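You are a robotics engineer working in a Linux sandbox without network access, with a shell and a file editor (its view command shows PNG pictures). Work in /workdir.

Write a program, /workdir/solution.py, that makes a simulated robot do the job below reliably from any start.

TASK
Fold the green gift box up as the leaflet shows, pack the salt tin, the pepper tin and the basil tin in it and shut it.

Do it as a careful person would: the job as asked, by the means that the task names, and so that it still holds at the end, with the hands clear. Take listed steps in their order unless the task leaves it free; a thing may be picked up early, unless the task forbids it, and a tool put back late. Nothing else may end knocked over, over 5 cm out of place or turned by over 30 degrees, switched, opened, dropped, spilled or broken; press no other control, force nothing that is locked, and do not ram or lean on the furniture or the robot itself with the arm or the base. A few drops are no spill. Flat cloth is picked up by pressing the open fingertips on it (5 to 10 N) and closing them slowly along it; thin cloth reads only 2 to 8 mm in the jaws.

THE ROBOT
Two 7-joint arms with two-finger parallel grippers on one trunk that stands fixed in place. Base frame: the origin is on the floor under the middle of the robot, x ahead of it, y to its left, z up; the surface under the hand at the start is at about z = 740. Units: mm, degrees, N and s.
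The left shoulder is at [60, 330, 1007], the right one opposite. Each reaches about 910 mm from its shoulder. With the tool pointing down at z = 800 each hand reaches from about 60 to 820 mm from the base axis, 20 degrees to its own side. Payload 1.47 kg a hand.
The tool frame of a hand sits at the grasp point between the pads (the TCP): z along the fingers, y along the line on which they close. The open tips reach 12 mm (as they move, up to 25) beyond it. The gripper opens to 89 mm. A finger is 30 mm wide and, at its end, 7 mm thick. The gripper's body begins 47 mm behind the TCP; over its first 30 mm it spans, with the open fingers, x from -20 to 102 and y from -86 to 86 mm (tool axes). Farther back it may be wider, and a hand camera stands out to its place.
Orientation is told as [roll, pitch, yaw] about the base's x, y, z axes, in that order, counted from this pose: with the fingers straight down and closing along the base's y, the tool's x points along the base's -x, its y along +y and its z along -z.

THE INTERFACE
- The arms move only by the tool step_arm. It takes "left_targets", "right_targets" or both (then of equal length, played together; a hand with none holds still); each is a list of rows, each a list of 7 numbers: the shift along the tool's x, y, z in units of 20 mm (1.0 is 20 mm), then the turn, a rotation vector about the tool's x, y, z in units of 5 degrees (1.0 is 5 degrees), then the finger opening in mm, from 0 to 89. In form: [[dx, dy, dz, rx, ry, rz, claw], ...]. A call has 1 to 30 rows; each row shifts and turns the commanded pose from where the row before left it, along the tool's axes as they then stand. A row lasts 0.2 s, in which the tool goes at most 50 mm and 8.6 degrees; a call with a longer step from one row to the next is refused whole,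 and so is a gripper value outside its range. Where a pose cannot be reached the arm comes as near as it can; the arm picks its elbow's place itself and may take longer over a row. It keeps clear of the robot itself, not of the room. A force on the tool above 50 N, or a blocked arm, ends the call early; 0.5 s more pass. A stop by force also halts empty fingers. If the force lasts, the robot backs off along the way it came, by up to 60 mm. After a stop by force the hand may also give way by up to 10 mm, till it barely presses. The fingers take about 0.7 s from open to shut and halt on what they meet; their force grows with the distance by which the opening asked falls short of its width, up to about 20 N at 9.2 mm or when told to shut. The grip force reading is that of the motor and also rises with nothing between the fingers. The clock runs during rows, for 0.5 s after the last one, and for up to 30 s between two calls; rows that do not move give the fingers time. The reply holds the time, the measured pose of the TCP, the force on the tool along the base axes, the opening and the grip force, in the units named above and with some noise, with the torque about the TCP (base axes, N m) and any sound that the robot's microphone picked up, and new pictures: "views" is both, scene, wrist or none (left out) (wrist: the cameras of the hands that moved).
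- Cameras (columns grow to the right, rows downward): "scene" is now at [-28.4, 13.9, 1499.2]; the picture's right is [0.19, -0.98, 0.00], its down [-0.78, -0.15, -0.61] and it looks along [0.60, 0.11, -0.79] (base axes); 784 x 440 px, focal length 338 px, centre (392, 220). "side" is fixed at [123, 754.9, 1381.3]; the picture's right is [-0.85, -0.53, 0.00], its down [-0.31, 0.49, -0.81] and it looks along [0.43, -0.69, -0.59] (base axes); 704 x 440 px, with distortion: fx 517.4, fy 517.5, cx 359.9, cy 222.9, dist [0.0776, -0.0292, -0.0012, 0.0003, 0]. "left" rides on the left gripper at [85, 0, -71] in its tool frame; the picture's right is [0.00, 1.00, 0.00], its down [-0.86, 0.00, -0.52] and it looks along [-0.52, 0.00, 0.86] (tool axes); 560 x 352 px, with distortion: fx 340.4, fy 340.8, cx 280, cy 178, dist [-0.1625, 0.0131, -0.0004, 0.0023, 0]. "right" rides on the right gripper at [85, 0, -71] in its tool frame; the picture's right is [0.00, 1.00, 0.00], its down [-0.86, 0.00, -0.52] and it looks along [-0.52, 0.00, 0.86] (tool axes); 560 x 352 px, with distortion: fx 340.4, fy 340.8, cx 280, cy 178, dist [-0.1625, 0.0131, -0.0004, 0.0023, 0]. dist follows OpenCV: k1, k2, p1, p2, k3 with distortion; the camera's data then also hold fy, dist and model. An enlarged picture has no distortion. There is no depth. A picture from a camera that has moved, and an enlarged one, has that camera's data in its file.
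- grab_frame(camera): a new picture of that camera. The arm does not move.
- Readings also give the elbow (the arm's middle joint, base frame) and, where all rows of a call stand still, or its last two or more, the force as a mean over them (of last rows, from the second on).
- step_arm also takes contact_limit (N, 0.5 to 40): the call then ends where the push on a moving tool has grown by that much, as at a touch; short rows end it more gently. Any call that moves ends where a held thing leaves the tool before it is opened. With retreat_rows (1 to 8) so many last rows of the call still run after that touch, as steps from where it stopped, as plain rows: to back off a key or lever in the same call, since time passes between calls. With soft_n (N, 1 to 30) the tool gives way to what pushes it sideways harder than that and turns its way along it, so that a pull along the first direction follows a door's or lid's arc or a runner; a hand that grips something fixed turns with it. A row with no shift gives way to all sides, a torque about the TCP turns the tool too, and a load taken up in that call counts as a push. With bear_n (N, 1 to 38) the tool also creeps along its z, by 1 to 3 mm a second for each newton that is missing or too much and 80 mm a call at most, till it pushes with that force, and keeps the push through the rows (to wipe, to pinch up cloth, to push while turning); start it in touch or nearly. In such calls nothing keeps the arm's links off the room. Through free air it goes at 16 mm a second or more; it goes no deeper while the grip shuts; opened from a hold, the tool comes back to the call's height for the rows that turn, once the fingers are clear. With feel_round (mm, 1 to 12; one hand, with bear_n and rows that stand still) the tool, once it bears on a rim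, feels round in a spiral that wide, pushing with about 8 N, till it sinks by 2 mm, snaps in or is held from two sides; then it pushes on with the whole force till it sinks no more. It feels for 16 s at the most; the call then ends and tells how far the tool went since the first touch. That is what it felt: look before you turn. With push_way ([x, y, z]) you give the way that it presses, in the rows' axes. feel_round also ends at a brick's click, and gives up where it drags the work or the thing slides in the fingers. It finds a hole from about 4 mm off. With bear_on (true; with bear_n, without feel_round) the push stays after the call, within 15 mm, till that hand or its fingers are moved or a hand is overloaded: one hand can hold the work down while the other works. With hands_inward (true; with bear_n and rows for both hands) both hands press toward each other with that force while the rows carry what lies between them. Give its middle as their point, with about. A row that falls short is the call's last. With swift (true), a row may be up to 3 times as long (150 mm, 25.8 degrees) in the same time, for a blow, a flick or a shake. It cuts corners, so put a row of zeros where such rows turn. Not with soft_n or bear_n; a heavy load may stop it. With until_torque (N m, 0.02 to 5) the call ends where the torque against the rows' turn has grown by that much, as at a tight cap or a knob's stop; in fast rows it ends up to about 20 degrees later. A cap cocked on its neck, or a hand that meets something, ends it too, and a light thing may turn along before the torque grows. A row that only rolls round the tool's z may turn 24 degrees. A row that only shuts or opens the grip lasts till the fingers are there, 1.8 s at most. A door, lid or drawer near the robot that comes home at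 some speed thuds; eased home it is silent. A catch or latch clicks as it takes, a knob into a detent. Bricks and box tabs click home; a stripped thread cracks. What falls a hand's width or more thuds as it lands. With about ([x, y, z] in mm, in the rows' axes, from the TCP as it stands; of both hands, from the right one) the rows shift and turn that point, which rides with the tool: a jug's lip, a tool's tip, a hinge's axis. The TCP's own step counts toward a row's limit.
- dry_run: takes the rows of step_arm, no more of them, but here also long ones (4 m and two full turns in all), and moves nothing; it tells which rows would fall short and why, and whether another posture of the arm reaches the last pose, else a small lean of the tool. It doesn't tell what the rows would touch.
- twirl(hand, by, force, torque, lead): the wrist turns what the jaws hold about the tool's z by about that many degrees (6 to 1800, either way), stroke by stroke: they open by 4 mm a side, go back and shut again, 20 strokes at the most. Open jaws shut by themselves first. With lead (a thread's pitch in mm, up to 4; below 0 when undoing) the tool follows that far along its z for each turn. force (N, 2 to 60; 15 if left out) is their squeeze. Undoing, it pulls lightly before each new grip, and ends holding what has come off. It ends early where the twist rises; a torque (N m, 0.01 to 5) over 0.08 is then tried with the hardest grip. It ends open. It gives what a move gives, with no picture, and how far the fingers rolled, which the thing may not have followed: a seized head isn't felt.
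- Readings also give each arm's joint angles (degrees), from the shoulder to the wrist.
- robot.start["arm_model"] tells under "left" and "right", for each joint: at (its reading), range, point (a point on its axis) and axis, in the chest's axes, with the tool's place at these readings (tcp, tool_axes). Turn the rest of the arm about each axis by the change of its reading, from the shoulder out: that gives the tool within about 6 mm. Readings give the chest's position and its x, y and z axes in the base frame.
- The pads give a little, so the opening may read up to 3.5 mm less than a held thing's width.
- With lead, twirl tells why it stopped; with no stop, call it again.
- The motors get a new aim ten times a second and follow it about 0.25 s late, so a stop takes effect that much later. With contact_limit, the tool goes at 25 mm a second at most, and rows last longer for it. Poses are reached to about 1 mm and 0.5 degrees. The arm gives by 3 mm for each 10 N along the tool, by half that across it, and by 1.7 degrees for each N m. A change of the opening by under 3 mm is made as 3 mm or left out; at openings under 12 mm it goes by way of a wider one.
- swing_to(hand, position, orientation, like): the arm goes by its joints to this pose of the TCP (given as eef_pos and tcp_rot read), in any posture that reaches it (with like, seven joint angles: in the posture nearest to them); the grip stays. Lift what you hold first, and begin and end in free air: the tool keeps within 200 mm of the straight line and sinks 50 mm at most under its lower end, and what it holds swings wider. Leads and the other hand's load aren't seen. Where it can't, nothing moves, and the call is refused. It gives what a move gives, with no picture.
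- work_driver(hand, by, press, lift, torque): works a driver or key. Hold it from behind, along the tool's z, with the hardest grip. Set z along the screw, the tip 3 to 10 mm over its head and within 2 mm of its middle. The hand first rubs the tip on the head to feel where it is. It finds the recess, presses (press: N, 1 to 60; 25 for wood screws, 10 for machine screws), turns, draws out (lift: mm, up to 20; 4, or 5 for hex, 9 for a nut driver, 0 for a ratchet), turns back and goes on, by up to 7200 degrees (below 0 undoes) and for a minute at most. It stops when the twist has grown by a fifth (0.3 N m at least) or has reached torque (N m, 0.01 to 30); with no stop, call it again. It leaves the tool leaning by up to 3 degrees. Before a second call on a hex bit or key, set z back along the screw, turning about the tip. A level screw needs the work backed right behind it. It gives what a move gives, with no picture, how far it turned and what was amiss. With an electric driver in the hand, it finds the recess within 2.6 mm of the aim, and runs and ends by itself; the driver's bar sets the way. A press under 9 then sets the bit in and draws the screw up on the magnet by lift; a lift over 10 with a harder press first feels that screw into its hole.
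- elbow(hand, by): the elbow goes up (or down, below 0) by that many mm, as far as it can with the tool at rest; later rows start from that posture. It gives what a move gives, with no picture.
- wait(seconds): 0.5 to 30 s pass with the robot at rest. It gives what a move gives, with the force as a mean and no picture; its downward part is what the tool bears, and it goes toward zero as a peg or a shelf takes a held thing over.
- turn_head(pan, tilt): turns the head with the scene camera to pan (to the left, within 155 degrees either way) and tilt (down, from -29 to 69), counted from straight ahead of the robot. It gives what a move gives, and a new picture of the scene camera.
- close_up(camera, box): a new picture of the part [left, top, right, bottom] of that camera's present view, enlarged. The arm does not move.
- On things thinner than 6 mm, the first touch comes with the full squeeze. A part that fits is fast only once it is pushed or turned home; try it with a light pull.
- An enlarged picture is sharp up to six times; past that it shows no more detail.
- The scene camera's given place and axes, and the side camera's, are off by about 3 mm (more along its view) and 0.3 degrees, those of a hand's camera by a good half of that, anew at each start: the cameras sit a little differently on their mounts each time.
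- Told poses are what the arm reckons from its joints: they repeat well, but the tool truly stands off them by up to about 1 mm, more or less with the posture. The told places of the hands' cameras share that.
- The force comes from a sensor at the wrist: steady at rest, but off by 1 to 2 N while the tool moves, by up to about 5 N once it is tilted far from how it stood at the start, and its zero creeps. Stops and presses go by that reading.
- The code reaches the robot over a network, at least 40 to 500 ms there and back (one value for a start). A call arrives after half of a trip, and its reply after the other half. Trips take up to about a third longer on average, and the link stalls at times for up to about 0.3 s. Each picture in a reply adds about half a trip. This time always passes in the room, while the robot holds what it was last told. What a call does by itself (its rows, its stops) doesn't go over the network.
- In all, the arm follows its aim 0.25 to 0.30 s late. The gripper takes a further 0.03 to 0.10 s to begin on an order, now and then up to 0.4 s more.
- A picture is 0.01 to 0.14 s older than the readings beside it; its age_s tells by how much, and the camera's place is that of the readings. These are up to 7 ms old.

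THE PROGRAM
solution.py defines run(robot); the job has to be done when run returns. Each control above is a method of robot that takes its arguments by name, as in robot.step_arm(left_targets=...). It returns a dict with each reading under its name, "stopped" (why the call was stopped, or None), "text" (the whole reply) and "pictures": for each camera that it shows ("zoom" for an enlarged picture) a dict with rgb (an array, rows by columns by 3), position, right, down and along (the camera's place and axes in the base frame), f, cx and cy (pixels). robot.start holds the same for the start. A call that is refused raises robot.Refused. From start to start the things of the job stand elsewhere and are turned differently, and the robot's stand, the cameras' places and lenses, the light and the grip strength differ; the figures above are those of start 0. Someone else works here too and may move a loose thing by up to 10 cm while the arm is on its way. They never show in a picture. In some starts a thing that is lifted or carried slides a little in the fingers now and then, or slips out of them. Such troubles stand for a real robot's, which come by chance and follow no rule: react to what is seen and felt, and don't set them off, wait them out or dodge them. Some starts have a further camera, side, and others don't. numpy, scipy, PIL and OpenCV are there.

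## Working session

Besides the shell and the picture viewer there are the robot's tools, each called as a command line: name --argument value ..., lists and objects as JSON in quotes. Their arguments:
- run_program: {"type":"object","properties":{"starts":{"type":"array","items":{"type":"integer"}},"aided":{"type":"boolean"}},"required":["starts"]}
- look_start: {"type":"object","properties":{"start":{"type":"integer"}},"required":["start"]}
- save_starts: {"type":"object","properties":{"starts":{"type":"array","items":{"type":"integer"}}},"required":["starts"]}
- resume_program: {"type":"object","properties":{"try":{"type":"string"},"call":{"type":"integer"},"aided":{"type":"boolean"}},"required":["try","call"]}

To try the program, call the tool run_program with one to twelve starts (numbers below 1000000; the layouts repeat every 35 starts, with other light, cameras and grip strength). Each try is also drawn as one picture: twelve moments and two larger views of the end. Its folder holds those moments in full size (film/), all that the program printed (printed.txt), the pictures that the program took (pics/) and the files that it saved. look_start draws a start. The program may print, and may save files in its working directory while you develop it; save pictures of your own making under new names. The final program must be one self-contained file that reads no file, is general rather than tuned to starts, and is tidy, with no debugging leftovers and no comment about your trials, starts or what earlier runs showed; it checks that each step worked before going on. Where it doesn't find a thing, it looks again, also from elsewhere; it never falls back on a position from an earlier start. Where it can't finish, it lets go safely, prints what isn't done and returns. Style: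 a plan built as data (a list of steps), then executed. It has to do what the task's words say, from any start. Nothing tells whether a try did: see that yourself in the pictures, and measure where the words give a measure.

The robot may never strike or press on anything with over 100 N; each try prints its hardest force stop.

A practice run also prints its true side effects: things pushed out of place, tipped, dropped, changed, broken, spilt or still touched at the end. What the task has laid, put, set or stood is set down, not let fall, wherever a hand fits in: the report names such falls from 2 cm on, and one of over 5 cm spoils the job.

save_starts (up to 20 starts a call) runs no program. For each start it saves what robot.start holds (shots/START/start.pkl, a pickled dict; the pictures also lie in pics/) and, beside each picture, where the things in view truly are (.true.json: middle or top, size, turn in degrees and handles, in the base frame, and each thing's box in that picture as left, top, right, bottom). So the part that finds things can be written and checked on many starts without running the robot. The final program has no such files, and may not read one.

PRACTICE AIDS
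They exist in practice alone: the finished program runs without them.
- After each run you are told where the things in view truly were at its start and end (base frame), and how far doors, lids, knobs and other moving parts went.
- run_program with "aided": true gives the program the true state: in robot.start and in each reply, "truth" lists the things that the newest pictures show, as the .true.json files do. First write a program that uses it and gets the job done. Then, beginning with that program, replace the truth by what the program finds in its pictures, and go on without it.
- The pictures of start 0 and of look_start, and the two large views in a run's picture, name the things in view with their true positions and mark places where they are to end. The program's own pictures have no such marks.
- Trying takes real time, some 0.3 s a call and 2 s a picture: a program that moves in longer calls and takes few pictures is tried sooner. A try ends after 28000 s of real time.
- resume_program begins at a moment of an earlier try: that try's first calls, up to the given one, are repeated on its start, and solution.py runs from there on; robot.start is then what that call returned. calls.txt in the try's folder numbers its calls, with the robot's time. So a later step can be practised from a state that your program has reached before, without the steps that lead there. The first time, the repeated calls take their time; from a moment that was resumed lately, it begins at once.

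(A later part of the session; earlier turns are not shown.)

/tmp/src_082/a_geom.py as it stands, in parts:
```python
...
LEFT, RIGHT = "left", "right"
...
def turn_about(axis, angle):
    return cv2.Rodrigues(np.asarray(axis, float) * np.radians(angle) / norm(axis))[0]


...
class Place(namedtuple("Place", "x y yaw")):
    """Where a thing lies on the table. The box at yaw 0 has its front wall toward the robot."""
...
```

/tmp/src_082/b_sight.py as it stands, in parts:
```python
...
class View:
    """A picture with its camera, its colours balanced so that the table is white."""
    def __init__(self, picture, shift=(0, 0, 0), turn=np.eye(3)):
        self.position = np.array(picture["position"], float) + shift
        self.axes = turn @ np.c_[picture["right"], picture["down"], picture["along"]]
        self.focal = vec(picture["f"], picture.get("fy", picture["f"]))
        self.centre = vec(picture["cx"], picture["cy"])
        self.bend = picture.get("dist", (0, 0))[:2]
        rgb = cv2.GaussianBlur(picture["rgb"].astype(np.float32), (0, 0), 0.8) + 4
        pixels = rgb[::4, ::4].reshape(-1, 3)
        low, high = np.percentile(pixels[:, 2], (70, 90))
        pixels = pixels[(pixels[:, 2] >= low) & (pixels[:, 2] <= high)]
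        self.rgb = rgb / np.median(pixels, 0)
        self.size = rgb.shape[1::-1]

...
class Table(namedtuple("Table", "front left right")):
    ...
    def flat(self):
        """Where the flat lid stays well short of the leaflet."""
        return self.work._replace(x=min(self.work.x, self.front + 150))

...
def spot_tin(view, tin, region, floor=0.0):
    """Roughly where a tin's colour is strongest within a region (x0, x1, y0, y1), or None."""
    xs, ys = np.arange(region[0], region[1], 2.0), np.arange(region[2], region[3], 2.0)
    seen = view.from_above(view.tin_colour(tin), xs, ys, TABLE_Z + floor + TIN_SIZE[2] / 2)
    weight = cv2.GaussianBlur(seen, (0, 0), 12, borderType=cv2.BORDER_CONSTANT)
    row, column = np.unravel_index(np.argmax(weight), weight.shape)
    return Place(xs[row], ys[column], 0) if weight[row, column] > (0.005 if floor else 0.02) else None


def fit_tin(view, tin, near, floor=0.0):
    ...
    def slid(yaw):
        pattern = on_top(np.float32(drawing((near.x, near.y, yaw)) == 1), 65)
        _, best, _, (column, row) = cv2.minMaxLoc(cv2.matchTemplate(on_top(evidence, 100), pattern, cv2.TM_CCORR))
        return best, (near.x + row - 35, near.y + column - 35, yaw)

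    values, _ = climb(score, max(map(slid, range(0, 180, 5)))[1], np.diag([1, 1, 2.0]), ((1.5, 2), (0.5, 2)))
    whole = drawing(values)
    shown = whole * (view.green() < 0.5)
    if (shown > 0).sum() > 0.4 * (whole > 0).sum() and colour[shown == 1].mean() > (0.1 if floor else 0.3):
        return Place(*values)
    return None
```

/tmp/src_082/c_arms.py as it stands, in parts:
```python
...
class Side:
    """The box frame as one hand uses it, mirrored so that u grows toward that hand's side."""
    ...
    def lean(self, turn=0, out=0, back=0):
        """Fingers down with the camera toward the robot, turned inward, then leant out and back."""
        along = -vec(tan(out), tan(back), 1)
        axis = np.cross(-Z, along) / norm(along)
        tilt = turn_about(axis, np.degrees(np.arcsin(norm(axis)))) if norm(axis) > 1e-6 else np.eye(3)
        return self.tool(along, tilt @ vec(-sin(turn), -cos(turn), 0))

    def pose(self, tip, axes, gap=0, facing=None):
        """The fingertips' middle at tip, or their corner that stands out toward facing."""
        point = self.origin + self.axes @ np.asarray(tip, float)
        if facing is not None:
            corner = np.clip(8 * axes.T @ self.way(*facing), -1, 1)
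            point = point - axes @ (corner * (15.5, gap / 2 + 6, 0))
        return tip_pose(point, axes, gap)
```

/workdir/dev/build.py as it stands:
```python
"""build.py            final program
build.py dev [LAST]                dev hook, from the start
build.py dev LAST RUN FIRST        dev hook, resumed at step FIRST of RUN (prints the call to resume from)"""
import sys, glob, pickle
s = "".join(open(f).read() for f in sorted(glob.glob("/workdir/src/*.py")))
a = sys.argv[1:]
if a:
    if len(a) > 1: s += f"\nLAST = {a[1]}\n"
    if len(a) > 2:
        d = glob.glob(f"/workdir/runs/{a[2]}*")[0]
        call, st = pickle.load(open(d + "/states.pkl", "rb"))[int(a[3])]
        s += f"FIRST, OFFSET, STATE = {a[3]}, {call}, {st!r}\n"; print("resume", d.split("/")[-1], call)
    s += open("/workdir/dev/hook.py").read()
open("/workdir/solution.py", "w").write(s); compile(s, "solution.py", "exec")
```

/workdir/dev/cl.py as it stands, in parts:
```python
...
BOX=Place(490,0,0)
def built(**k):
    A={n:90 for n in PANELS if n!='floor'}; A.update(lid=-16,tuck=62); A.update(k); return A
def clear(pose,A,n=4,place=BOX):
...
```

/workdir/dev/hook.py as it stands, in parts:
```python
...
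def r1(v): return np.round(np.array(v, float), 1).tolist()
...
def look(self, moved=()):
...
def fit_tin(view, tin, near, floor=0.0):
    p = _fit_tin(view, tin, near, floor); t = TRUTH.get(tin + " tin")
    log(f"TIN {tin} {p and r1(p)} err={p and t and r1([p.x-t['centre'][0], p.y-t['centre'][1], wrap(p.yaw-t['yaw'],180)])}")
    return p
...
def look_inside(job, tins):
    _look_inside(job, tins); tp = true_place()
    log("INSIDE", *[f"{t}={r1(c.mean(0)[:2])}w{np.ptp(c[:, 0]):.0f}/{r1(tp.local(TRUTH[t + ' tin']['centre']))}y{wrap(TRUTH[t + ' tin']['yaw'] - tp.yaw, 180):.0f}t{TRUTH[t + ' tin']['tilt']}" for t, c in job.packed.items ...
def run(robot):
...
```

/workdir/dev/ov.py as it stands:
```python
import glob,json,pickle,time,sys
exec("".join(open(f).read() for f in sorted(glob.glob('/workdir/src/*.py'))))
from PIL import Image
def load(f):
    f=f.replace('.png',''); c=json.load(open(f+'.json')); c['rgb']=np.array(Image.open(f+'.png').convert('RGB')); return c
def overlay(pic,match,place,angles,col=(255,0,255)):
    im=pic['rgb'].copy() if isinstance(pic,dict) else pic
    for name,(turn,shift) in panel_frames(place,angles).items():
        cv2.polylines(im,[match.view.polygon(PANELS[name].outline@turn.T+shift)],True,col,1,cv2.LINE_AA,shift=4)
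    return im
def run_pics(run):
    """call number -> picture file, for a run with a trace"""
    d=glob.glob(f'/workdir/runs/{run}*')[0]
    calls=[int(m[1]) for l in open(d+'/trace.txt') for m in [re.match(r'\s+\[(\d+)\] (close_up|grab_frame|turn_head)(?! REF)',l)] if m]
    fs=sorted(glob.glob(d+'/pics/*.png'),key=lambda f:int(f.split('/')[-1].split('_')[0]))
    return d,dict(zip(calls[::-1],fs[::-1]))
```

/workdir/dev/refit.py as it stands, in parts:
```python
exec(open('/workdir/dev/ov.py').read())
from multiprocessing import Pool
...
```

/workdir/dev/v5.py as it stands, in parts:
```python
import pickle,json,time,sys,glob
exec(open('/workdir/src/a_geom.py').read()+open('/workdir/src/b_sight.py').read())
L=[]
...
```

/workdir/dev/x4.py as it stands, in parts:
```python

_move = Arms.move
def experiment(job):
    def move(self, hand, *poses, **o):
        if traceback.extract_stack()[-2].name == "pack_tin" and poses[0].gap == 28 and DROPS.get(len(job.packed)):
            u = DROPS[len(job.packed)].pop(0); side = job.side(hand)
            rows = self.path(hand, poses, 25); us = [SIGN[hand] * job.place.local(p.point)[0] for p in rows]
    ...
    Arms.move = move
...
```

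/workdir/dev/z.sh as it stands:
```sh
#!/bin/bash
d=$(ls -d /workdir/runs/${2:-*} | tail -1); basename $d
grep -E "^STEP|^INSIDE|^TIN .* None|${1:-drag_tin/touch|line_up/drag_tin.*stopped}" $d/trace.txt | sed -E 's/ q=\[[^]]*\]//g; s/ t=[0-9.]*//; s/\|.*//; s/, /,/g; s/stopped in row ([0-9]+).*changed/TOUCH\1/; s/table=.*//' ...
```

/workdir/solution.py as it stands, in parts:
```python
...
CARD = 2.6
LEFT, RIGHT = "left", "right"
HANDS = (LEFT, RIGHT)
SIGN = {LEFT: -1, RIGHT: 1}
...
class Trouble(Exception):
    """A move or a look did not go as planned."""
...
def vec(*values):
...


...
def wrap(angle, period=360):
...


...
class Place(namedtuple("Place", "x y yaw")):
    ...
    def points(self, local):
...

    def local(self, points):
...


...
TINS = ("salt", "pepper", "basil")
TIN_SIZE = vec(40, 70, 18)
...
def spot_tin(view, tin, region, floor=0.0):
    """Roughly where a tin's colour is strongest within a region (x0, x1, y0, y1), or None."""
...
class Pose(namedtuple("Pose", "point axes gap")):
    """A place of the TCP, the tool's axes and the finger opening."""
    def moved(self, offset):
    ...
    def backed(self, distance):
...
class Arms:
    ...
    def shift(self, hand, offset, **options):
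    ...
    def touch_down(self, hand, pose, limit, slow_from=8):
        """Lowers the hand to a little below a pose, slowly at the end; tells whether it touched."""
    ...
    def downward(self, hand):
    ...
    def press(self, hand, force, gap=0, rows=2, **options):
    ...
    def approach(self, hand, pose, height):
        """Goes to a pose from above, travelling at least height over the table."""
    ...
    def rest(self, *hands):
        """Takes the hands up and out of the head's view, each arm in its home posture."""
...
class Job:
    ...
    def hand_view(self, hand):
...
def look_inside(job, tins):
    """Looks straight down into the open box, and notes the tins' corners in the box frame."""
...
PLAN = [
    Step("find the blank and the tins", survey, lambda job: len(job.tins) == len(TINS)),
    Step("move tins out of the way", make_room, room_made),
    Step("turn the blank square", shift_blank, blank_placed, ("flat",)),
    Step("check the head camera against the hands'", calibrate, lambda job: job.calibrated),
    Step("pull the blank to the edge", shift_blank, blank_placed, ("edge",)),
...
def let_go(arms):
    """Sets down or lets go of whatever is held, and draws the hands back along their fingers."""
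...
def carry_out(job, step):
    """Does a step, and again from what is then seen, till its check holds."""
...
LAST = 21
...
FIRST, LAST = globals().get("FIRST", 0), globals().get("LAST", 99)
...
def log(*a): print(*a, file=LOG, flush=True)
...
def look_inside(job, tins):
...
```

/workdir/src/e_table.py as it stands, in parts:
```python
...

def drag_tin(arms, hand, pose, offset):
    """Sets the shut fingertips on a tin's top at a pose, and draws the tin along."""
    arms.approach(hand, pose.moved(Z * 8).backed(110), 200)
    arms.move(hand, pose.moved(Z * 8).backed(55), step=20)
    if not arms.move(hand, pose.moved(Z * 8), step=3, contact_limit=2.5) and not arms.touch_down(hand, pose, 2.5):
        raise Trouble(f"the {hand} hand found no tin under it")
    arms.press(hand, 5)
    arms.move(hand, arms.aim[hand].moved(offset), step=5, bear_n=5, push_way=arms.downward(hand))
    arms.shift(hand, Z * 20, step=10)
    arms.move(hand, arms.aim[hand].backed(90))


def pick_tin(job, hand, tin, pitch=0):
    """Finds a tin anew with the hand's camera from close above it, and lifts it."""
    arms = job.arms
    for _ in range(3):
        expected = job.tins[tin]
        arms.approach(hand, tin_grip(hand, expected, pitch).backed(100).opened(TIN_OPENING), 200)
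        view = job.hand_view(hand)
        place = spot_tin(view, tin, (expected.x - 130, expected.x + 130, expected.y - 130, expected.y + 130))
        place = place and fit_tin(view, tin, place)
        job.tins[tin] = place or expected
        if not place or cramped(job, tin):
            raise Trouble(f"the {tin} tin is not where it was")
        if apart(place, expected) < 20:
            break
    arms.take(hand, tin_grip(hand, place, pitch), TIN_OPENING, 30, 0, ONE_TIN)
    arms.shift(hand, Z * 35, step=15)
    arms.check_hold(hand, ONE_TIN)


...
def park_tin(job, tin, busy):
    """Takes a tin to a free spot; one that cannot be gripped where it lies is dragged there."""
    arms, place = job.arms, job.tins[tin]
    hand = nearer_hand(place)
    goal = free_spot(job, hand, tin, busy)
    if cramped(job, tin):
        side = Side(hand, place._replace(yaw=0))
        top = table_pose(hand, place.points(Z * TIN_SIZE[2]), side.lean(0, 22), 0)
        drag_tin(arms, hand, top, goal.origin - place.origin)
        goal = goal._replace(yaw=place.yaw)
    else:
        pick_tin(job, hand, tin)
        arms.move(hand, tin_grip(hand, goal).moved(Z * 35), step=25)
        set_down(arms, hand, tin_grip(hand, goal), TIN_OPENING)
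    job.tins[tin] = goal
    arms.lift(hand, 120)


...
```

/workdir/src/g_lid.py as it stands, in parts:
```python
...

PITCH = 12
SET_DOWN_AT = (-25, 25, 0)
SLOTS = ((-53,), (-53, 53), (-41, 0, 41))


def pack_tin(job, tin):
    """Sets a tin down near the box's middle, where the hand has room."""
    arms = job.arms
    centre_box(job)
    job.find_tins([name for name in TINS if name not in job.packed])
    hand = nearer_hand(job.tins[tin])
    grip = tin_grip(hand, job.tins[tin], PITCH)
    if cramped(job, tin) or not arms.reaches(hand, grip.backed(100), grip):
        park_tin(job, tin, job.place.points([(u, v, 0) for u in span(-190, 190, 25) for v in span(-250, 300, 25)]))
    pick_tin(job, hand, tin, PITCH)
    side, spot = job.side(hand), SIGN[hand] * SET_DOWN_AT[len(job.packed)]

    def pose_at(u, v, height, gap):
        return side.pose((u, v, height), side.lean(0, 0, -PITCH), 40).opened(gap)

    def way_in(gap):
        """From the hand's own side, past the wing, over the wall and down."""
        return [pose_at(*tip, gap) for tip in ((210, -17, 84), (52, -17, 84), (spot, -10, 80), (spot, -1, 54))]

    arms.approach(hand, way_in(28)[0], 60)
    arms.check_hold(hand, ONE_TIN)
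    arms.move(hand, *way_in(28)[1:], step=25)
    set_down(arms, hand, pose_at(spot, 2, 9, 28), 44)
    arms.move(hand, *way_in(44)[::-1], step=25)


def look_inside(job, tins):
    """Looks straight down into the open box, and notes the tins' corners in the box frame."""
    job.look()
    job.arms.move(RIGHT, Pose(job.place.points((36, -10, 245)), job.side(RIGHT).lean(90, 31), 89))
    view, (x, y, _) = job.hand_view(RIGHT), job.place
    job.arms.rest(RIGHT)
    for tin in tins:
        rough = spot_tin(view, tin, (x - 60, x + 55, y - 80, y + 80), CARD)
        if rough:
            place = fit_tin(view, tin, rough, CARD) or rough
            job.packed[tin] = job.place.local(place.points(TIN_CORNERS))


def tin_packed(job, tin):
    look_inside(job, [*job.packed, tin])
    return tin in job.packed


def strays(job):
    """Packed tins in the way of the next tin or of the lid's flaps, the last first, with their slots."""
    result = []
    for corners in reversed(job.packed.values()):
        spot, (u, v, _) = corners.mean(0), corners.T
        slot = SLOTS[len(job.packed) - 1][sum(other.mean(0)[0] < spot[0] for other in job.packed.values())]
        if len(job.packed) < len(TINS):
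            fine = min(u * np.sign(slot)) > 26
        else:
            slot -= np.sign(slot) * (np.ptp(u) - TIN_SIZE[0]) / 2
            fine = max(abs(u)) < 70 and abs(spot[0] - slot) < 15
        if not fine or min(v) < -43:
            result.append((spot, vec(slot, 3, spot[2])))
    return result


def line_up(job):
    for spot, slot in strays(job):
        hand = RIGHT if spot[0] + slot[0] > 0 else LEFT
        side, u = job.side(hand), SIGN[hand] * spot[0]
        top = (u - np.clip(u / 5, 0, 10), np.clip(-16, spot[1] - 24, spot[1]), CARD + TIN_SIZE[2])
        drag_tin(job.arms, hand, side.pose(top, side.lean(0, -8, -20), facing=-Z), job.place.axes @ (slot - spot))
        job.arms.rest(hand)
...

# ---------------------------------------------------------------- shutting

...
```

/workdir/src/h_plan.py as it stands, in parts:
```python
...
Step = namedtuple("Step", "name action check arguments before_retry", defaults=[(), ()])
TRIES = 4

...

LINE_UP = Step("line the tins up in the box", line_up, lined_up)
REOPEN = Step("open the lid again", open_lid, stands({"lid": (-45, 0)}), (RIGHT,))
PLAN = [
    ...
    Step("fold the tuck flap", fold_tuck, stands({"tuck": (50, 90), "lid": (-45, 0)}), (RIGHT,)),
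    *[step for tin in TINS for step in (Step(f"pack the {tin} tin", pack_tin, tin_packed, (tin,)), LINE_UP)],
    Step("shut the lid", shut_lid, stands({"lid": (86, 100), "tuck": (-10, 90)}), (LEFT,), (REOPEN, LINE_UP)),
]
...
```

```bash
cd /workdir; grep -E "^STEP (1[6-9]|2)|\[43[4-9]\]" runs/077_start52/trace.txt | cut -c1-150; python3 dev/build.py dev 22 077_start52 16; cat >> solution.py <<'EOF'

def experiment(job):
    let_go(job.arms); job.arms.rest(*HANDS); look_inside(job, TINS)
    for step in PLAN[21:LAST + 1]:
        log("STEP", step.name)
        if not carry_out(job, step): print("FAILED", step.name); return
    print("ok")
EOF
sed -n 434,438p runs/077_start52/calls.txt
```

```text
STEP 2 turn the blank square (call 36) table=[295.0, 482.0, -300.0]
STEP 16 pack the salt tin (call 365) table=[287.8, 486.2, -295.8]
STEP 17 pack the pepper tin (call 394) table=[287.8, 486.2, -295.8]
STEP 18 pack the basil tin (call 422) table=[287.8, 486.2, -295.8]
  [434] t=921.5 pack_tin/pick_tin R p=[362, -241, 805] F=[0, 0, 0] g=39.9 q=[-96, 52, 103, 162, -79, 54, -108]  | fr=90 tu=62 lo=89.6 lt=90.8 lw=90 rf
  [435] t=923.8 pack_tin/approach R p=[459, -161, 853] F=[0, 0, 0] g=39.9 q=[-66, 46, 95, 138, -68, 57, -110]  | fr=90 ba=91 LID=-15 tu=62 lw=90 rfe=9
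  [436] t=925.8 pack_tin R p=[454, -15, 852] F=[0, 0, 0] g=28.1 q=[-31, 44, 81, 122, -65, 60, -97] stopped in row 7 (right hand): the held thing left 
  [437] t=927.5 pack_tin R p=[476, 50, 818] F=[0, 0, 0] g=28.1 q=[-13, 51, 70, 109, -69, 61, -95]  | fr=90 ba=91 LID=-15 lfe=90 lo=89.6 lt=90.8 li=88.
  [438] t=929.5 pack_tin/set_down R p=[480, 51, 793] F=[0, 0, 0] g=28.1 q=[-11, 53, 67, 109, -71, 59, -94]  | fr=90 ba=91 lfe=90 lbe=90 lo=89.6 lt=90.
  [439] t=931.4 let_go R p=[462, 50, 876] F=[0, 0, 0] g=28.1 q=[-17, 46, 77, 110, -62, 65, -97]  | fr=90 ba=91 LID=-15 tu=62 lfe=90 lt=90.8 li=88.5 lw
resume 077_start52 365
434 921.5 s step_arm
435 923.8 s step_arm
436 925.8 s step_arm
437 927.5 s step_arm
438 929.5 s step_arm
```

resume_program --try "077_start52" --call 437 --aided true

```text
start 52: the program ran to its end; ended at 1150 s after 113 calls; force stops 0; side effects: none; picture: runs/085_start52/film.png
truly, at the start (base frame, mm): green gift box middle [495.0, 134.0, 741.0], turned -106.0 degrees; salt tin middle [329.0, 372.0, 749.0], turned -136.0 degrees; green gift box inside top [499.0, 133.0, 743.0], turned -106.0 degrees; pepper tin middle [633.0, -155.0, 749.0], turned -141.0 degrees; basil tin middle [359.0, -102.0, 749.0], turned 96.0 degrees; green gift box right inner wall middle [443.0, -47.0, 741.0], turned to 0.0 degrees (shut 90.0, open 0.0); green gift box right wall top middle [452.0, -15.0, 741.0], turned to 0.0 degrees (shut 90.0, open 0.0); green gift box left front ear middle [445.0, 262.0, 741.0], turned to -0.0 degrees (shut 90.0, open 0.0); green gift box right outer wall middle [462.0, 19.0, 741.0], turned to -0.0 degrees (shut 90.0, open 0.0); green gift box left wall top middle [538.0, 283.0, 741.0], turned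 to 0.0 degrees (shut 90.0, open 0.0); green gift box left outer wall middle [528.0, 250.0, 741.0], turned to -0.0 degrees (shut 90.0, open 0.0); green gift box left inner wall middle [548.0, 316.0, 741.0], turned to 0.0 degrees (shut 90.0, open 0.0); green gift box right back ear middle [546.0, 6.0, 741.0], turned to 0.0 degrees (shut 90.0, open 0.0); green gift box right front ear middle [384.0, 53.0, 741.0], turned to -0.0 degrees (shut 90.0, open 0.0); green gift box front wall middle [413.0, 158.0, 741.0], turned to 0.0 degrees (shut 90.0, open 0.0); green gift box right lid wing middle [630.0, -9.0, 741.0], turned to 0.0 degrees (shut 90.0, open 0.0)
truly, at the end (base frame, mm): green gift box middle [480.0, 47.0, 741.0], turned -91.0 degrees; salt tin middle [485.0, 99.0, 752.0], turned 178.0 degrees; pepper tin middle [485.0, 7.0, 752.0], turned 1.0 degrees; basil tin middle [497.0, 54.0, 752.0], turned 179.0 degrees; green gift box left wall top middle [481.0, 132.0, 804.0], turned to 90.5 degrees (shut 90.0, open 0.0); green gift box left outer wall middle [481.0, 136.0, 773.0], turned to 89.6 degrees (shut 90.0, open 0.0); green gift box left lid wing middle [482.0, 124.0, 779.0], turned to 89.3 degrees (shut 90.0, open 0.0); green gift box left inner wall middle [481.0, 129.0, 773.0], turned to 88.9 degrees (shut 90.0, open 0.0); green gift box lid middle [480.0, 47.0, 802.0], turned to 91.3 degrees (shut 90.0, open 0.0); green gift box right wall top middle [479.0, -38.0, 804.0], turned to 91.6 degrees (shut 90.0, open 0.0); green gift box front wall middle [425.0, 48.0, 773.0], turned to 89.2 degrees (shut 90.0, open 0.0); green gift box tuck flap middle [428.0, 48.0, 772.0], turned to 88.3 degrees (shut 90.0, open 0.0); green gift box right outer wall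 middle [479.0, -41.0, 773.0], turned to 89.6 degrees (shut 90.0, open 0.0); green gift box right front ear middle [448.0, -38.0, 772.0], turned to 89.5 degrees (shut 90.0, open 0.0); green gift box right inner wall middle [479.0, -34.0, 773.0], turned to 87.7 degrees (shut 90.0, open 0.0); green gift box back wall middle [533.0, 46.0, 773.0], turned to 91.1 degrees (shut 90.0, open 0.0)
truly, parts that move: green gift box right inner wall turns from 90 (shut) to 0 (open) degrees: 0 at the start, 0 to 87.7 on the way, 87.7 at the end; green gift box right wall top turns from 90 (shut) to 0 (open) degrees: 0 at the start, 0 to 91.7 on the way, 91.6 at the end; green gift box left front ear turns from 90 (shut) to 0 (open) degrees: -0 at the start, -0 to -0 on the way, -0 at the end; green gift box right outer wall turns from 90 (shut) to 0 (open) degrees: -0 at the start, -0 to 89.6 on the way, 89.6 at the end; green gift box left wall top turns from 90 (shut) to 0 (open) degrees: 0 at the start, 0 to 90.8 on the way, 90.5 at the end; green gift box left outer wall turns from 90 (shut) to 0 (open) degrees: -0 at the start, -0 to 89.6 on the way, 89.6 at the end; green gift box left inner wall turns from 90 (shut) to 0 (open) degrees: 0 at the start, 0 to 88.9 on the way, 88.9 at the end; green gift box right back ear turns from 90 (shut) to 0 (open) degrees: 0 at the start, 0 to 0 on the way, 0 at the end
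ok
```

```bash
cd /workdir; dev/z.sh
```

```text
085_start52
INSIDE salt=[-33.9,-14.3]w70/[-50.0,1.1,12.0]y0t0 pepper=[56.0,-0.6]w41/[54.0,-0.1,12.0]y1t0 basil=[-45.1,14.1]w41/[-44.2,12.2,30.0]y3t0
STEP line the tins up in the box
  [382] drag_tin/touch_down R p=[475,27,789] F=[0,0,1] g=0.0 TOUCH8 
  [393] line_up/drag_tin L p=[472,104,807] F=[1,1,1] g=0.0 TOUCH18 
INSIDE salt=[-34.9,-14.2]w70/[-50.0,1.1,12.0]y0t0 pepper=[40.5,2.2]w40/[38.0,2.7,12.0]y1t0 basil=[-35.6,10.8]w60/[-37.2,12.4,30.0]y18t0
  [411] line_up/drag_tin L p=[474,104,807] F=[1,0,2] g=0.0 TOUCH17 
INSIDE salt=[-34.4,-14.2]w70/[-50.0,2.1,12.0]y0t0 pepper=[40.5,1.7]w40/[38.0,2.7,12.0]y1t0 basil=[-35.1,14.8]w65/[-34.2,12.4,30.0]y25t0
  [429] line_up/drag_tin L p=[476,103,807] F=[0,1,1] g=0.0 TOUCH18 
INSIDE salt=[-49.0,1.6]w41/[-50.0,2.1,12.0]y0t0 pepper=[40.0,1.8]w41/[39.0,2.7,12.0]y1t0 basil=[-5.1,15.0]w42/[-6.3,16.9,12.0]y2t0
STEP shut the lid
```

```bash
cd /workdir; cat > /tmp/c.py <<'EOF'
exec(open('/workdir/dev/cl.py').read())
s=Side(RIGHT,BOX)
A=built(lid=-14)
for out in (0,-8):
  for u in (0,20,35,45):
    print(out,u,[ (yaw,clear(s.pose((u,-4,24),s.lean(yaw,out,-20),26),A,1)) for yaw in (-40,-20,0,20,40)])
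print(clear(s.pose((43,-16,20.6),s.lean(0,-8,-20),facing=-Z),A,2))
EOF
python3 /tmp/c.py
```

```text
0 0 [(-40, 'front/link:0'), (-20, 'front/link:0'), (0, 'floor/tip:16'), (20, 'front/link:0'), (40, 'front/link:0')]
0 20 [(-40, 'front/link:0'), (-20, 'front/link:0'), (0, 'right top/link:6'), (20, 'front/link:1'), (40, 'front/link:0')]
0 35 [(-40, 'front/link:0'), (-20, 'front/link:1'), (0, 'right outer/link:6'), (20, 'right outer/link:0'), (40, 'right top/link:-1')]
0 45 [(-40, 'front/link:0'), (-20, 'right inner/kn:1'), (0, 'right top/kn:5'), (20, 'right outer/link:1'), (40, 'right outer/link:-1')]
-8 0 [(-40, 'front/link:-7'), (-20, 'front/link:-1'), (0, 'floor/tip:13'), (20, 'front/kn:7'), (40, 'front/kn:2')]
-8 20 [(-40, 'front/link:-7'), (-20, 'front/link:-1'), (0, 'floor/tip:13'), (20, 'front/kn:7'), (40, 'front/kn:1')]
-8 35 [(-40, 'front/link:-7'), (-20, 'front/link:-1'), (0, 'floor/tip:13'), (20, 'right top/link:6'), (40, 'front/kn:1')]
-8 45 [(-40, 'front/link:-5'), (-20, 'front/link:-1'), (0, 'right inner/kn:10'), (20, 'right outer/link:6'), (40, 'front/kn:1')]
right top/link:13 right inner/link:13
```

```bash
cd /workdir; cat > /tmp/c.py <<'EOF'
exec(open('/workdir/dev/cl.py').read())
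s=Side(RIGHT,BOX)
A=built(lid=-14)
for back,v in ((-12,0),(-12,5),(-8,0)):
  for u in (0,15,30):
    print('twist',back,v,u,[ (yaw,clear(s.pose((u,v,23),s.lean(yaw,0,back),26),A,1)) for yaw in (-45,-25,0,25,45)])
for back,v in ((-12,3),(-8,3),(-8,10)):
  for u in (0,10):
    print('grip',back,v,u,[ (yaw,clear(s.pose((u,v,12),s.lean(yaw,0,back),58),A,1)) for yaw in (-40,-25,0,25,40)])
EOF
python3 /tmp/c.py
```

```text
twist -12 0 0 [(-45, 'front/link:3'), (-25, 'front/link:8'), (0, 'floor/tip:17'), (25, 'front/link:8'), (45, 'front/link:3')]
twist -12 0 15 [(-45, 'front/link:3'), (-25, 'front/link:8'), (0, 'right wing/body2:9'), (25, 'front/link:8'), (45, 'front/link:3')]
twist -12 0 30 [(-45, 'right wing/link:-2'), (-25, 'right wing/link:1'), (0, 'right wing/body2:1'), (25, 'right wing/bump:0'), (45, 'front/link:3')]
twist -12 5 0 [(-45, 'front/link:2'), (-25, 'tuck/wrist:10'), (0, 'floor/tip:17'), (25, 'tuck/wrist:10'), (45, 'front/link:2')]
twist -12 5 15 [(-45, 'front/link:2'), (-25, 'right wing/link:8'), (0, 'right wing/body2:9'), (25, 'tuck/wrist:10'), (45, 'front/link:2')]
twist -12 5 30 [(-45, 'right wing/link:-4'), (-25, 'right wing/link:-3'), (0, 'right wing/body2:-2'), (25, 'right wing/bump:0'), (45, 'right wing/bump:1')]
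twist -8 0 0 [(-45, 'tuck/body2:-1'), (-25, 'tuck/wrist:2'), (0, 'tuck/wrist:16'), (25, 'tuck/wrist:2'), (45, 'tuck/body2:-1')]
twist -8 0 15 [(-45, 'tuck/body2:-1'), (-25, 'tuck/wrist:2'), (0, 'right wing/body2:9'), (25, 'tuck/wrist:2'), (45, 'tuck/body2:-2')]
twist -8 0 30 [(-45, 'right wing/link:-4'), (-25, 'right wing/link:-3'), (0, 'right wing/body2:-5'), (25, 'right wing/bump:0'), (45, 'tuck/body2:-2')]
grip -12 3 0 [(-40, 'front/link:-9'), (-25, 'front/link:2'), (0, 'floor/tip:6'), (25, 'front/link:2'), (40, 'front/link:-9')]
grip -12 3 10 [(-40, 'front/link:-9'), (-25, 'right inner/link:1'), (0, 'right top/link:-3'), (25, 'right top/link:-1'), (40, 'front/link:-9')]
grip -8 3 0 [(-40, 'front/link:-6'), (-25, 'tuck/wrist:0'), (0, 'floor/tip:7'), (25, 'tuck/wrist:0'), (40, 'front/link:-6')]
grip -8 3 10 [(-40, 'front/link:-6'), (-25, 'tuck/wrist:0'), (0, 'right top/link:-3'), (25, 'right top/link:-1'), (40, 'front/link:-5')]
grip -8 10 0 [(-40, 'tuck/wrist:-8'), (-25, 'tuck/wrist:-5'), (0, 'floor/tip:7'), (25, 'tuck/wrist:-5'), (40, 'tuck/wrist:-8')]
grip -8 10 10 [(-40, 'tuck/wrist:-7'), (-25, 'tuck/wrist:-5'), (0, 'right top/link:-3'), (25, 'tuck/wrist:-5'), (40, 'tuck/wrist:-7')]
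```

```bash
cd /workdir; cat > /tmp/c.py <<'EOF'
exec(open('/workdir/dev/cl.py').read())
s=Side(RIGHT,BOX)
A=built(lid=-14)
for back,v in ((-14,-5),(-14,-10),(-18,-5),(-18,0),(-20,0)):
  for u in (0,12):
    print('twist',back,v,u,[ (yaw,clear(s.pose((u,v,20.6),turn_about(Z,yaw)@s.lean(0,0,back),28,facing=-Z),A,1)) for yaw in (-30,-20,0,20,30)])
EOF
python3 /tmp/c.py; grep -nE "^INSIDE|STEP" runs/084_start52/trace.txt | head -12 | cut -c1-100; grep -E "^  \[4(6[0-9])\]" runs/084_start52/trace.txt | cut -c1-60; tail -3 runs/084_start52/calls.txt
```

```text
twist -14 -5 0 [(-30, 'tuck/wrist:5'), (-20, 'tuck/wrist:11'), (0, 'floor/tip:18'), (20, 'tuck/wrist:11'), (30, 'tuck/wrist:5')]
twist -14 -5 12 [(-30, 'tuck/wrist:5'), (-20, 'tuck/wrist:11'), (0, 'right top/link:12'), (20, 'right wing/link:8'), (30, 'tuck/wrist:5')]
twist -14 -10 0 [(-30, 'tuck/wrist:10'), (-20, 'front/link:16'), (0, 'floor/tip:18'), (20, 'front/link:16'), (30, 'tuck/wrist:10')]
twist -14 -10 12 [(-30, 'tuck/wrist:10'), (-20, 'front/link:16'), (0, 'right top/link:12'), (20, 'right wing/link:9'), (30, 'tuck/wrist:10')]
twist -18 -5 0 [(-30, 'front/link:11'), (-20, 'front/link:17'), (0, 'floor/tip:18'), (20, 'front/link:17'), (30, 'front/link:11')]
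twist -18 -5 12 [(-30, 'front/link:11'), (-20, 'front/link:17'), (0, 'right top/link:12'), (20, 'right wing/link:8'), (30, 'right wing/link:8')]
twist -18 0 0 [(-30, 'tuck/wrist:11'), (-20, 'front/cam:17'), (0, 'floor/tip:18'), (20, 'front/cam:17'), (30, 'tuck/wrist:11')]
twist -18 0 12 [(-30, 'tuck/wrist:11'), (-20, 'front/cam:17'), (0, 'right top/link:12'), (20, 'right wing/link:6'), (30, 'right wing/link:6')]
twist -20 0 0 [(-30, 'front/cam:11'), (-20, 'front/cam:16'), (0, 'floor/tip:18'), (20, 'front/cam:16'), (30, 'front/cam:11')]
twist -20 0 12 [(-30, 'front/cam:11'), (-20, 'front/cam:16'), (0, 'right top/link:11'), (20, 'right wing/link:6'), (30, 'right wing/link:6')]
2:STEP pack the salt tin
25:STEP DROP 74
40:INSIDE salt=[-45.2, -12.3]w45/[-45.2, -10.2, 12.0]y4t180
41:STEP line the tins up in the box
63:INSIDE salt=[-51.5, 3.3]w45/[-51.9, 3.9, 12.0]y4t180
64:STEP pack the pepper tin
85:STEP DROP 62
101:INSIDE salt=[-55.0, 3.1]w43/[-55.9, 4.0, 12.0]y-2t180 pepper=[3.7, -14.1]w77/[1.8, -12.0, 20.0]y
102:STEP line the tins up in the box
125:INSIDE salt=[-56.4, 3.1]w41/[-56.9, 5.0, 12.0]y-2t180 pepper=[30.0, -0.6]w77/[29.0, 0.5, 12.0]y-
148:INSIDE salt=[-55.9, 2.9]w42/[-56.9, 5.0, 12.0]y-2t180 pepper=[42.0, 0.5]w78/[41.0, 2.3, 12.0]y-4
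171:INSIDE salt=[-55.9, 3.4]w43/[-56.9, 4.0, 12.0]y-2t180 pepper=[42.5, 0.5]w76/[40.0, 2.3, 12.0]y-4
  [460] grab_frame
  [461] t=967.1 rest/lift R p=[474, 12, 1020] F=[0, 0, 0] g=
  [462] t=969.7 look_inside/rest R p=[441, -341, 1020] F=[0,
  [463] t=970.7 look_inside/rest R p=[441, -340, 1020] F=[0,
  [464] t=974.1 drag_tin/approach R p=[436, 36, 939] F=[1, 0
  [465] t=975.0 drag_tin/approach R p=[435, 36, 900] F=[0, 0
  [466] t=976.4 line_up/drag_tin R p=[454, 30, 849] F=[0, 0,
  [467] t=981.0 line_up/drag_tin R p=[474, 22, 797] F=[0, 0,
  [468] t=983.4 drag_tin/touch_down R p=[474, 22, 789] F=[0,
  [469] t=984.6 drag_tin/press R p=[474, 22, 789] F=[1, -2, 
518 1071.7 s step_arm
519 1074.2 s step_arm
520 1075.2 s swing_to
```

```bash
cd /workdir; python3 - <<'EOF'
p='src/g_lid.py'; s=open(p).read()
s=s.replace('''PITCH = 12
SET_DOWN_AT = (-25, 25, 0)
SLOTS = ((-53,), (-53, 53), (-41, 0, 41))


def pack_tin(job, tin):
    """Sets a tin down near the box's middle, where the hand has room."""''','''PITCH = 12
ASKEW = 8


def pack_tin(job, tin, slot):
    """Sets a tin down in the box at u = slot; the hand has room only near the middle."""''')
s=s.replace("SIGN[hand] * SET_DOWN_AT[len(job.packed)]","SIGN[hand] * slot")
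a=s.index('def look_inside'); b=s.index('# ---------------------------------------------------------------- shutting')
s=s[:a]+'''def look_inside(job, tins):
    """Looks straight down into the open box, and notes the tins that lie in it as (u, v, yaw)."""
    job.look()
    job.arms.move(RIGHT, Pose(job.place.points((36, -10, 245)), job.side(RIGHT).lean(90, 31), 89))
    view, (x, y, yaw) = job.hand_view(RIGHT), job.place
    job.arms.rest(RIGHT)
    for tin in tins:
        rough = spot_tin(view, tin, (x - 60, x + 55, y - 80, y + 80), CARD)
        if rough:
            place = fit_tin(view, tin, rough, CARD) or rough
            job.packed[tin] = (*job.place.local(place.origin)[:2], wrap(place.yaw - yaw, 180))


def tin_packed(job, tin, _):
    look_inside(job, [*job.packed, tin])
    return tin in job.packed


def lies_at(job, tin, slot):
    u, v, yaw = job.packed[tin]
    return abs(u - slot) < 6 and v > -7 and abs(yaw) < ASKEW


def slide_tin(job, tin, slot):
    """Drags a packed tin to u = slot. One that lies askew goes to the middle to be twisted square."""
    if lies_at(job, tin, slot):
        return
    u, v, yaw = job.packed[tin]
    way = vec(slot if abs(yaw) < ASKEW else slot / 8, 3, 0) - (u, v, 0)
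    hand = RIGHT if u + way[0] / 2 > 0 else LEFT
    side, u = job.side(hand), SIGN[hand] * u
    if abs(yaw) >= ASKEW and abs(u) < 14 and abs(v) < 8:
        poses = [side.pose((u, v, TIN_TOP), turn_about(Z, turn) @ side.lean(0, 0, -18), 28, facing=-Z)
                 for turn in np.clip(yaw, -60, 60) * np.linspace(0.5, -0.5, 16)]
    else:
        top = (u - np.clip(u / 5, 0, 10), np.clip(-16, v - 24, v), TIN_TOP)
        start = side.pose(top, side.lean(0, -8, -20), facing=-Z)
        poses = [start, start.moved(job.place.axes @ way)]
    drag_tin(job.arms, hand, poses)


def tin_slid(job, tin, slot):
    look_inside(job, list(job.packed))
    return lies_at(job, tin, slot)


'''+s[b:]
s=s.replace("ASKEW = 8\n","ASKEW = 8\nTIN_TOP = CARD + TIN_SIZE[2]\n")
open(p,'w').write(s)

p='src/e_table.py'; s=open(p).read()
a=s.index('def drag_tin'); b=s.index('def pick_tin')
s=s[:a]+'''def drag_tin(arms, hand, poses):
    """Sets the fingertips on a tin's top at the first pose, and takes the tin along through the others."""
    above = poses[0].moved(Z * 8)
    arms.approach(hand, above.backed(110), 200)
    arms.move(hand, above.backed(55), step=20)
    if not (arms.move(hand, above, step=3, contact_limit=2.5) or arms.touch_down(hand, poses[0], 2.5)):
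        raise Trouble(f"the {hand} hand found no tin under it")
    arms.press(hand, 5, above.gap)
    offset = arms.aim[hand].point - poses[0].point
    arms.move(hand, *[pose.moved(offset) for pose in poses[1:]], step=5, bear_n=5, push_way=arms.downward(hand))
    arms.shift(hand, Z * 20, step=10)
    arms.move(hand, arms.aim[hand].backed(90))


'''+s[b:]
s=s.replace("drag_tin(arms, hand, top, goal.origin - place.origin)","drag_tin(arms, hand, [top, top.moved(goal.origin - place.origin)])")
open(p,'w').write(s)

p='src/h_plan.py'; s=open(p).read()
s=s.replace('''LINE_UP = Step("line the tins up in the box", line_up, lined_up)
''','''def packing(tin, slot):
    return Step(f"pack the {tin} tin", pack_tin, tin_packed, (tin, slot))


def sliding(tin, slot, where):
    return Step(f"slide the {tin} tin {where}", slide_tin, tin_slid, (tin, slot))


GATHER = [sliding(tin, slot, "clear of the flaps") for tin, slot in (("basil", 0), ("pepper", 41), ("salt", -41))]
''')
s=s.replace('''    *[step for tin in TINS for step in (Step(f"pack the {tin} tin", pack_tin, tin_packed, (tin,)), LINE_UP)],
''','''    packing("salt", -25),
    sliding("salt", -55, "aside"),
    packing("pepper", 25),
    sliding("pepper", 55, "aside"),
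    packing("basil", 0),
    *GATHER,
''').replace("(REOPEN, LINE_UP)","(REOPEN, *GATHER)").replace("TRIES = 4","TRIES = 5")
open(p,'w').write(s)
p='dev/hook.py'; s=open(p).read()
s=s.replace("{r1(c.mean(0)[:2])}w{np.ptp(c[:, 0]):.0f}/","{np.round(c).astype(int).tolist()}/")
open(p,'w').write(s)
EOF
python3 dev/build.py dev 23 077_start52 16; cat dev/x4.py >> solution.py; echo 'DROPS = {0: [74], 1: [62], 2: [70]}' >> solution.py
```

```text
resume 077_start52 365
```

resume_program --try "077_start52" --call 365 --aided true

```text
start 52: the program ran to its end; ended at 1019 s after 123 calls; force stops 0; side effects: none; picture: runs/086_start52/film.png
truly, at the start (base frame, mm): green gift box middle [495.0, 134.0, 741.0], turned -106.0 degrees; salt tin middle [329.0, 372.0, 749.0], turned -136.0 degrees; green gift box inside top [499.0, 133.0, 743.0], turned -106.0 degrees; pepper tin middle [633.0, -155.0, 749.0], turned -141.0 degrees; basil tin middle [359.0, -102.0, 749.0], turned 96.0 degrees; green gift box right inner wall middle [443.0, -47.0, 741.0], turned to 0.0 degrees (shut 90.0, open 0.0); green gift box right wall top middle [452.0, -15.0, 741.0], turned to 0.0 degrees (shut 90.0, open 0.0); green gift box left front ear middle [445.0, 262.0, 741.0], turned to -0.0 degrees (shut 90.0, open 0.0); green gift box right outer wall middle [462.0, 19.0, 741.0], turned to -0.0 degrees (shut 90.0, open 0.0); green gift box left wall top middle [538.0, 283.0, 741.0], turned to 0.0 degrees (shut 90.0, open 0.0); green gift box left outer wall middle [528.0, 250.0, 741.0], turned to -0.0 degrees (shut 90.0, open 0.0); green gift box left inner wall middle [548.0, 316.0, 741.0], turned to 0.0 degrees (shut 90.0, open 0.0); green gift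 box right back ear middle [546.0, 6.0, 741.0], turned to 0.0 degrees (shut 90.0, open 0.0); green gift box right front ear middle [384.0, 53.0, 741.0], turned to -0.0 degrees (shut 90.0, open 0.0); green gift box front wall middle [413.0, 158.0, 741.0], turned to 0.0 degrees (shut 90.0, open 0.0); green gift box right lid wing middle [630.0, -9.0, 741.0], turned to 0.0 degrees (shut 90.0, open 0.0)
truly, at the end (base frame, mm): green gift box middle [484.0, 48.0, 741.0], turned -89.0 degrees; salt tin middle [488.0, 56.0, 752.0], turned -166.0 degrees; green gift box inside top [488.0, 48.0, 743.0], turned -89.0 degrees; pepper tin middle [633.0, -155.0, 749.0], turned -141.0 degrees; basil tin middle [365.0, -240.0, 749.0], turned -180.0 degrees; green gift box left lid wing middle [527.0, 126.0, 861.0], turned to 89.9 degrees (shut 90.0, open 0.0); green gift box left wall top middle [483.0, 133.0, 804.0], turned to 90.8 degrees (shut 90.0, open 0.0); green gift box left outer wall middle [483.0, 137.0, 773.0], turned to 89.6 degrees (shut 90.0, open 0.0); green gift box tuck flap middle [543.0, 49.0, 925.0], turned to 62.2 degrees (shut 90.0, open 0.0); green gift box left inner wall middle [483.0, 129.0, 773.0], turned to 88.6 degrees (shut 90.0, open 0.0); green gift box lid middle [551.0, 49.0, 855.0], turned to -15.2 degrees (shut 90.0, open 0.0); green gift box right lid wing middle [530.0, -28.0, 861.0], turned to 91.4 degrees (shut 90.0, open 0.0); green gift box right wall top middle [486.0, -37.0, 804.0], turned to 91.7 degrees (shut 90.0, open 0.0); green gift box front wall middle [430.0, 47.0, 773.0], turned to 89.5 degrees (shut 90.0, open 0.0); green gift box right outer wall middle [486.0, -40.0, 773.0], turned to 89.6 degrees (shut 90.0, open 0.0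); green gift box back wall middle [538.0, 49.0, 773.0], turned to 90.6 degrees (shut 90.0, open 0.0)
truly, parts that move: green gift box right inner wall turns from 90 (shut) to 0 (open) degrees: 0 at the start, 0 to 87.7 on the way, 87.7 at the end; green gift box right wall top turns from 90 (shut) to 0 (open) degrees: 0 at the start, 0 to 91.7 on the way, 91.7 at the end; green gift box left front ear turns from 90 (shut) to 0 (open) degrees: -0 at the start, -0 to -0 on the way, -0 at the end; green gift box right outer wall turns from 90 (shut) to 0 (open) degrees: -0 at the start, -0 to 89.6 on the way, 89.6 at the end; green gift box left wall top turns from 90 (shut) to 0 (open) degrees: 0 at the start, 0 to 90.8 on the way, 90.8 at the end; green gift box left outer wall turns from 90 (shut) to 0 (open) degrees: -0 at the start, -0 to 89.6 on the way, 89.6 at the end; green gift box left inner wall turns from 90 (shut) to 0 (open) degrees: 0 at the start, 0 to 88.6 on the way, 88.6 at the end; green gift box right back ear turns from 90 (shut) to 0 (open) degrees: 0 at the start, 0 to 0 on the way, 0 at the end
Trouble in 'pack the salt tin': the left hand has no proper hold
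FAILED slide the salt tin aside
```

```bash
cd /workdir; dev/z.sh "slide_tin/drag_tin.*stopped|drag_tin/touch"
```

```text
086_start52
STEP pack the salt tin
STEP DROP 74
INSIDE salt=[-74,-17,13]/[-57.3,-14.0,23.0]y12t90
STEP slide the salt tin aside
  [400] slide_tin/drag_tin L p=[465,113,812] F=[1,0,1] g=0.0 TOUCH16 
INSIDE salt=[0,6,14]/[9.1,7.8,23.0]y14t90
  [418] slide_tin/drag_tin L p=[492,49,811] F=[1,1,1] g=28.1 TOUCH16 
INSIDE salt=[22,7,11]/[8.1,4.9,23.0]y12t90
  [436] slide_tin/drag_tin R p=[468,31,811] F=[0,0,0] g=0.0 stopped in row 16 (right hand): the force on the tool change 
INSIDE salt=[-20,-1,13]/[-21.0,-0.6,12.0]y13t0
  [455] drag_tin/touch_down L p=[471,68,790] F=[1,1,1] g=0.0 TOUCH7  
INSIDE salt=[-7,3,13]/[-8.9,4.2,12.0]y13t0
  [474] drag_tin/touch_down L p=[492,57,790] F=[1,0,1] g=28.1 TOUCH8  
INSIDE salt=[-6,3,13]/[-7.9,4.1,12.0]y13t0
```

```bash
cd /workdir; python3 - <<'EOF'
p='src/b_sight.py'; s=open(p).read()
s=s.replace('''    """Roughly where a tin's colour is strongest within a region (x0, x1, y0, y1), or None."""''','''    """The middle of the strongest patch of a tin's colour within a region (x0, x1, y0, y1), or None."""''')
s=s.replace('''    row, column = np.unravel_index(np.argmax(weight), weight.shape)
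    return Place(xs[row], ys[column], 0) if weight[row, column] > (0.005 if floor else 0.02) else None
''','''    _, patches = cv2.connectedComponents(np.uint8(weight > weight.max() / 2))
    row, column = np.argwhere(patches == patches.flat[weight.argmax()]).mean(0)
    return Place(xs[0] + 2 * row, ys[0] + 2 * column, 0) if weight.max() > 0.02 else None
''')
s=s.replace("colour[shown == 1].mean() > (0.1 if floor else 0.3)","colour[shown == 1].mean() > 0.3")
open(p,'w').write(s)
EOF
cat > dev/top.py <<'EOF'
exec(open('/workdir/dev/ov.py').read())
for run in sys.argv[1:]:
  for d in sorted(glob.glob(f'/workdir/runs/{run}*')):
    L=[l for l in open(d+'/trace.txt') if l.startswith('INSIDE')]; k=0
    for f in sorted(glob.glob(d+'/pics/*_right.png'),key=lambda f:int(f.split('/')[-1].split('_')[0])):
        pic=load(f)
        if pic['along'][2]>-0.99 or pic['position'][2]<1050: continue
        v=View(pic); x,y=pic['position'][0]+10,pic['position'][1]
        out=[]; tr=dict((m[0],m[1]) for m in re.findall(r'(\w+)=[^/]*/(\[[^]]*\]\S*)',L[k])); k+=1
        for tin in TINS:
            r=spot_tin(v,tin,(x-60,x+55,y-80,y+80),CARD); p=r and fit_tin(v,tin,r,CARD)
            if r: out.append(f"{tin} c={y-r.y:.0f},{r.x-x:.0f} f="+(f"{y-p.y:.0f},{p.x-x:.0f},{wrap(p.yaw,180):.0f}" if p else 'None')+f" T={tr.get(tin,'').replace('.0','').replace(' ','')}")
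        print(d[-11:-8],*out,sep=' | ')
EOF
python3 dev/top.py 083 084 085 086
```

```text
083
083 | salt c=-24,-3 f=-24,-2,1 T=[-25,-0.6,12]y0t0
083 | salt c=-46,0 f=-53,2,1 T=[-52.9,3.9,12]y-1t0
083 | salt c=-46,2 f=-52,2,0 T=[-52.9,3.9,12]y-1t0 | pepper c=24,-4 f=26,0,2 T=[23,0.6,12]y0t0
083 | salt c=-46,0 f=-52,2,0 T=[-52.9,3.9,12]y-1t0 | pepper c=49,2 f=52,3,0 T=[50.1,4.1,12]y0t0
083 | salt c=-46,2 f=-52,2,0 T=[-52.9,3.9,12]y-1t0 | pepper c=50,2 f=53,3,1 T=[50.1,4.1,12]y0t0 | basil c=-1,1 f=1,-3,2 T=[-1,-2,12]y0t0
083 | salt c=-38,0 f=-39,4,0 T=[-40.9,4.7,12]y-1t0 | pepper c=47,-3 f=42,4,2 T=[40.1,3.3,12]y0t0 | basil c=8,2 f=2,-1,0 T=[-1,-2,12]y-1t0
084 | salt c=-44,-9 f=-43,-14,5 T=[-45.2,-10.2,12]y4t180
084 | salt c=-50,1 f=-50,1,5 T=[-51.9,3.9,12]y4t180
084 | salt c=-54,1 f=-55,1,-2 T=[-55.9,4,12]y-2t180 | pepper c=4,-14 f=3,-15,-40 T=[1.8,-12,20]y-44t152
084 | salt c=-53,2 f=-56,2,0 T=[-56.9,5,12]y-2t180 | pepper c=31,-1 f=30,-0,-42 T=[29,0.5,12]y-44t180
084 | salt c=-54,2 f=-56,1,1 T=[-56.9,5,12]y-2t180 | pepper c=43,1 f=42,1,-43 T=[41,2.3,12]y-43t180
084 | salt c=-53,2 f=-54,1,2 T=[-56.9,4,12]y-2t180 | pepper c=45,1 f=44,1,-40 T=[40,2.3,12]y-43t180
084 | salt c=-53,1 f=-56,1,1 T=[-56.9,4,12]y-2t180 | pepper c=44,1 f=43,1,-43 T=[41,2.3,12]y-43t180
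085 | salt c=-49,-28 f=None T=[-50,1.1,12]y0t0 | pepper c=50,-1 f=58,-1,1 T=[54,-0.1,12]y1t0 | basil c=-40,12 f=-43,16,3 T=[-44.2,12.2,30]y3t0
085 | salt c=-52,-22 f=None T=[-50,1.1,12]y0t0 | pepper c=41,-4 f=41,1,0 T=[38,2.7,12]y1t0 | basil c=-34,12 f=-36,10,18 T=[-37.2,12.4,30]y18t0
085 | salt c=-51,-28 f=None T=[-50,2.1,12]y0t0 | pepper c=42,-5 f=42,0,0 T=[38,2.7,12]y1t0 | basil c=-30,12 f=-34,15,25 T=[-34.2,12.4,30]y25t0
085 | salt c=-43,1 f=-48,-0,-1 T=[-50,2.1,12]y0t0 | pepper c=41,-5 f=41,-1,0 T=[39,2.7,12]y1t0 | basil c=-3,10 f=-4,13,0 T=[-6.3,16.9,12]y2t0
086 | salt c=-57,-17 f=-73,-20,14 T=[-57.3,-14,23]y12t90
086 | salt c=12,6 f=22,8,15 T=[9.1,7.8,23]y14t90
086 | salt c=12,4 f=23,5,13 T=[8.1,4.9,23]y12t90
086 | salt c=-16,-1 f=-19,-2,14 T=[-21,-0.6,12]y13t0
086 | salt c=-4,-1 f=-6,1,14 T=[-8.9,4.2,12]y13t0
086 | salt c=-5,-2 f=-7,0,13 T=[-7.9,4.1,12]y13t0
```

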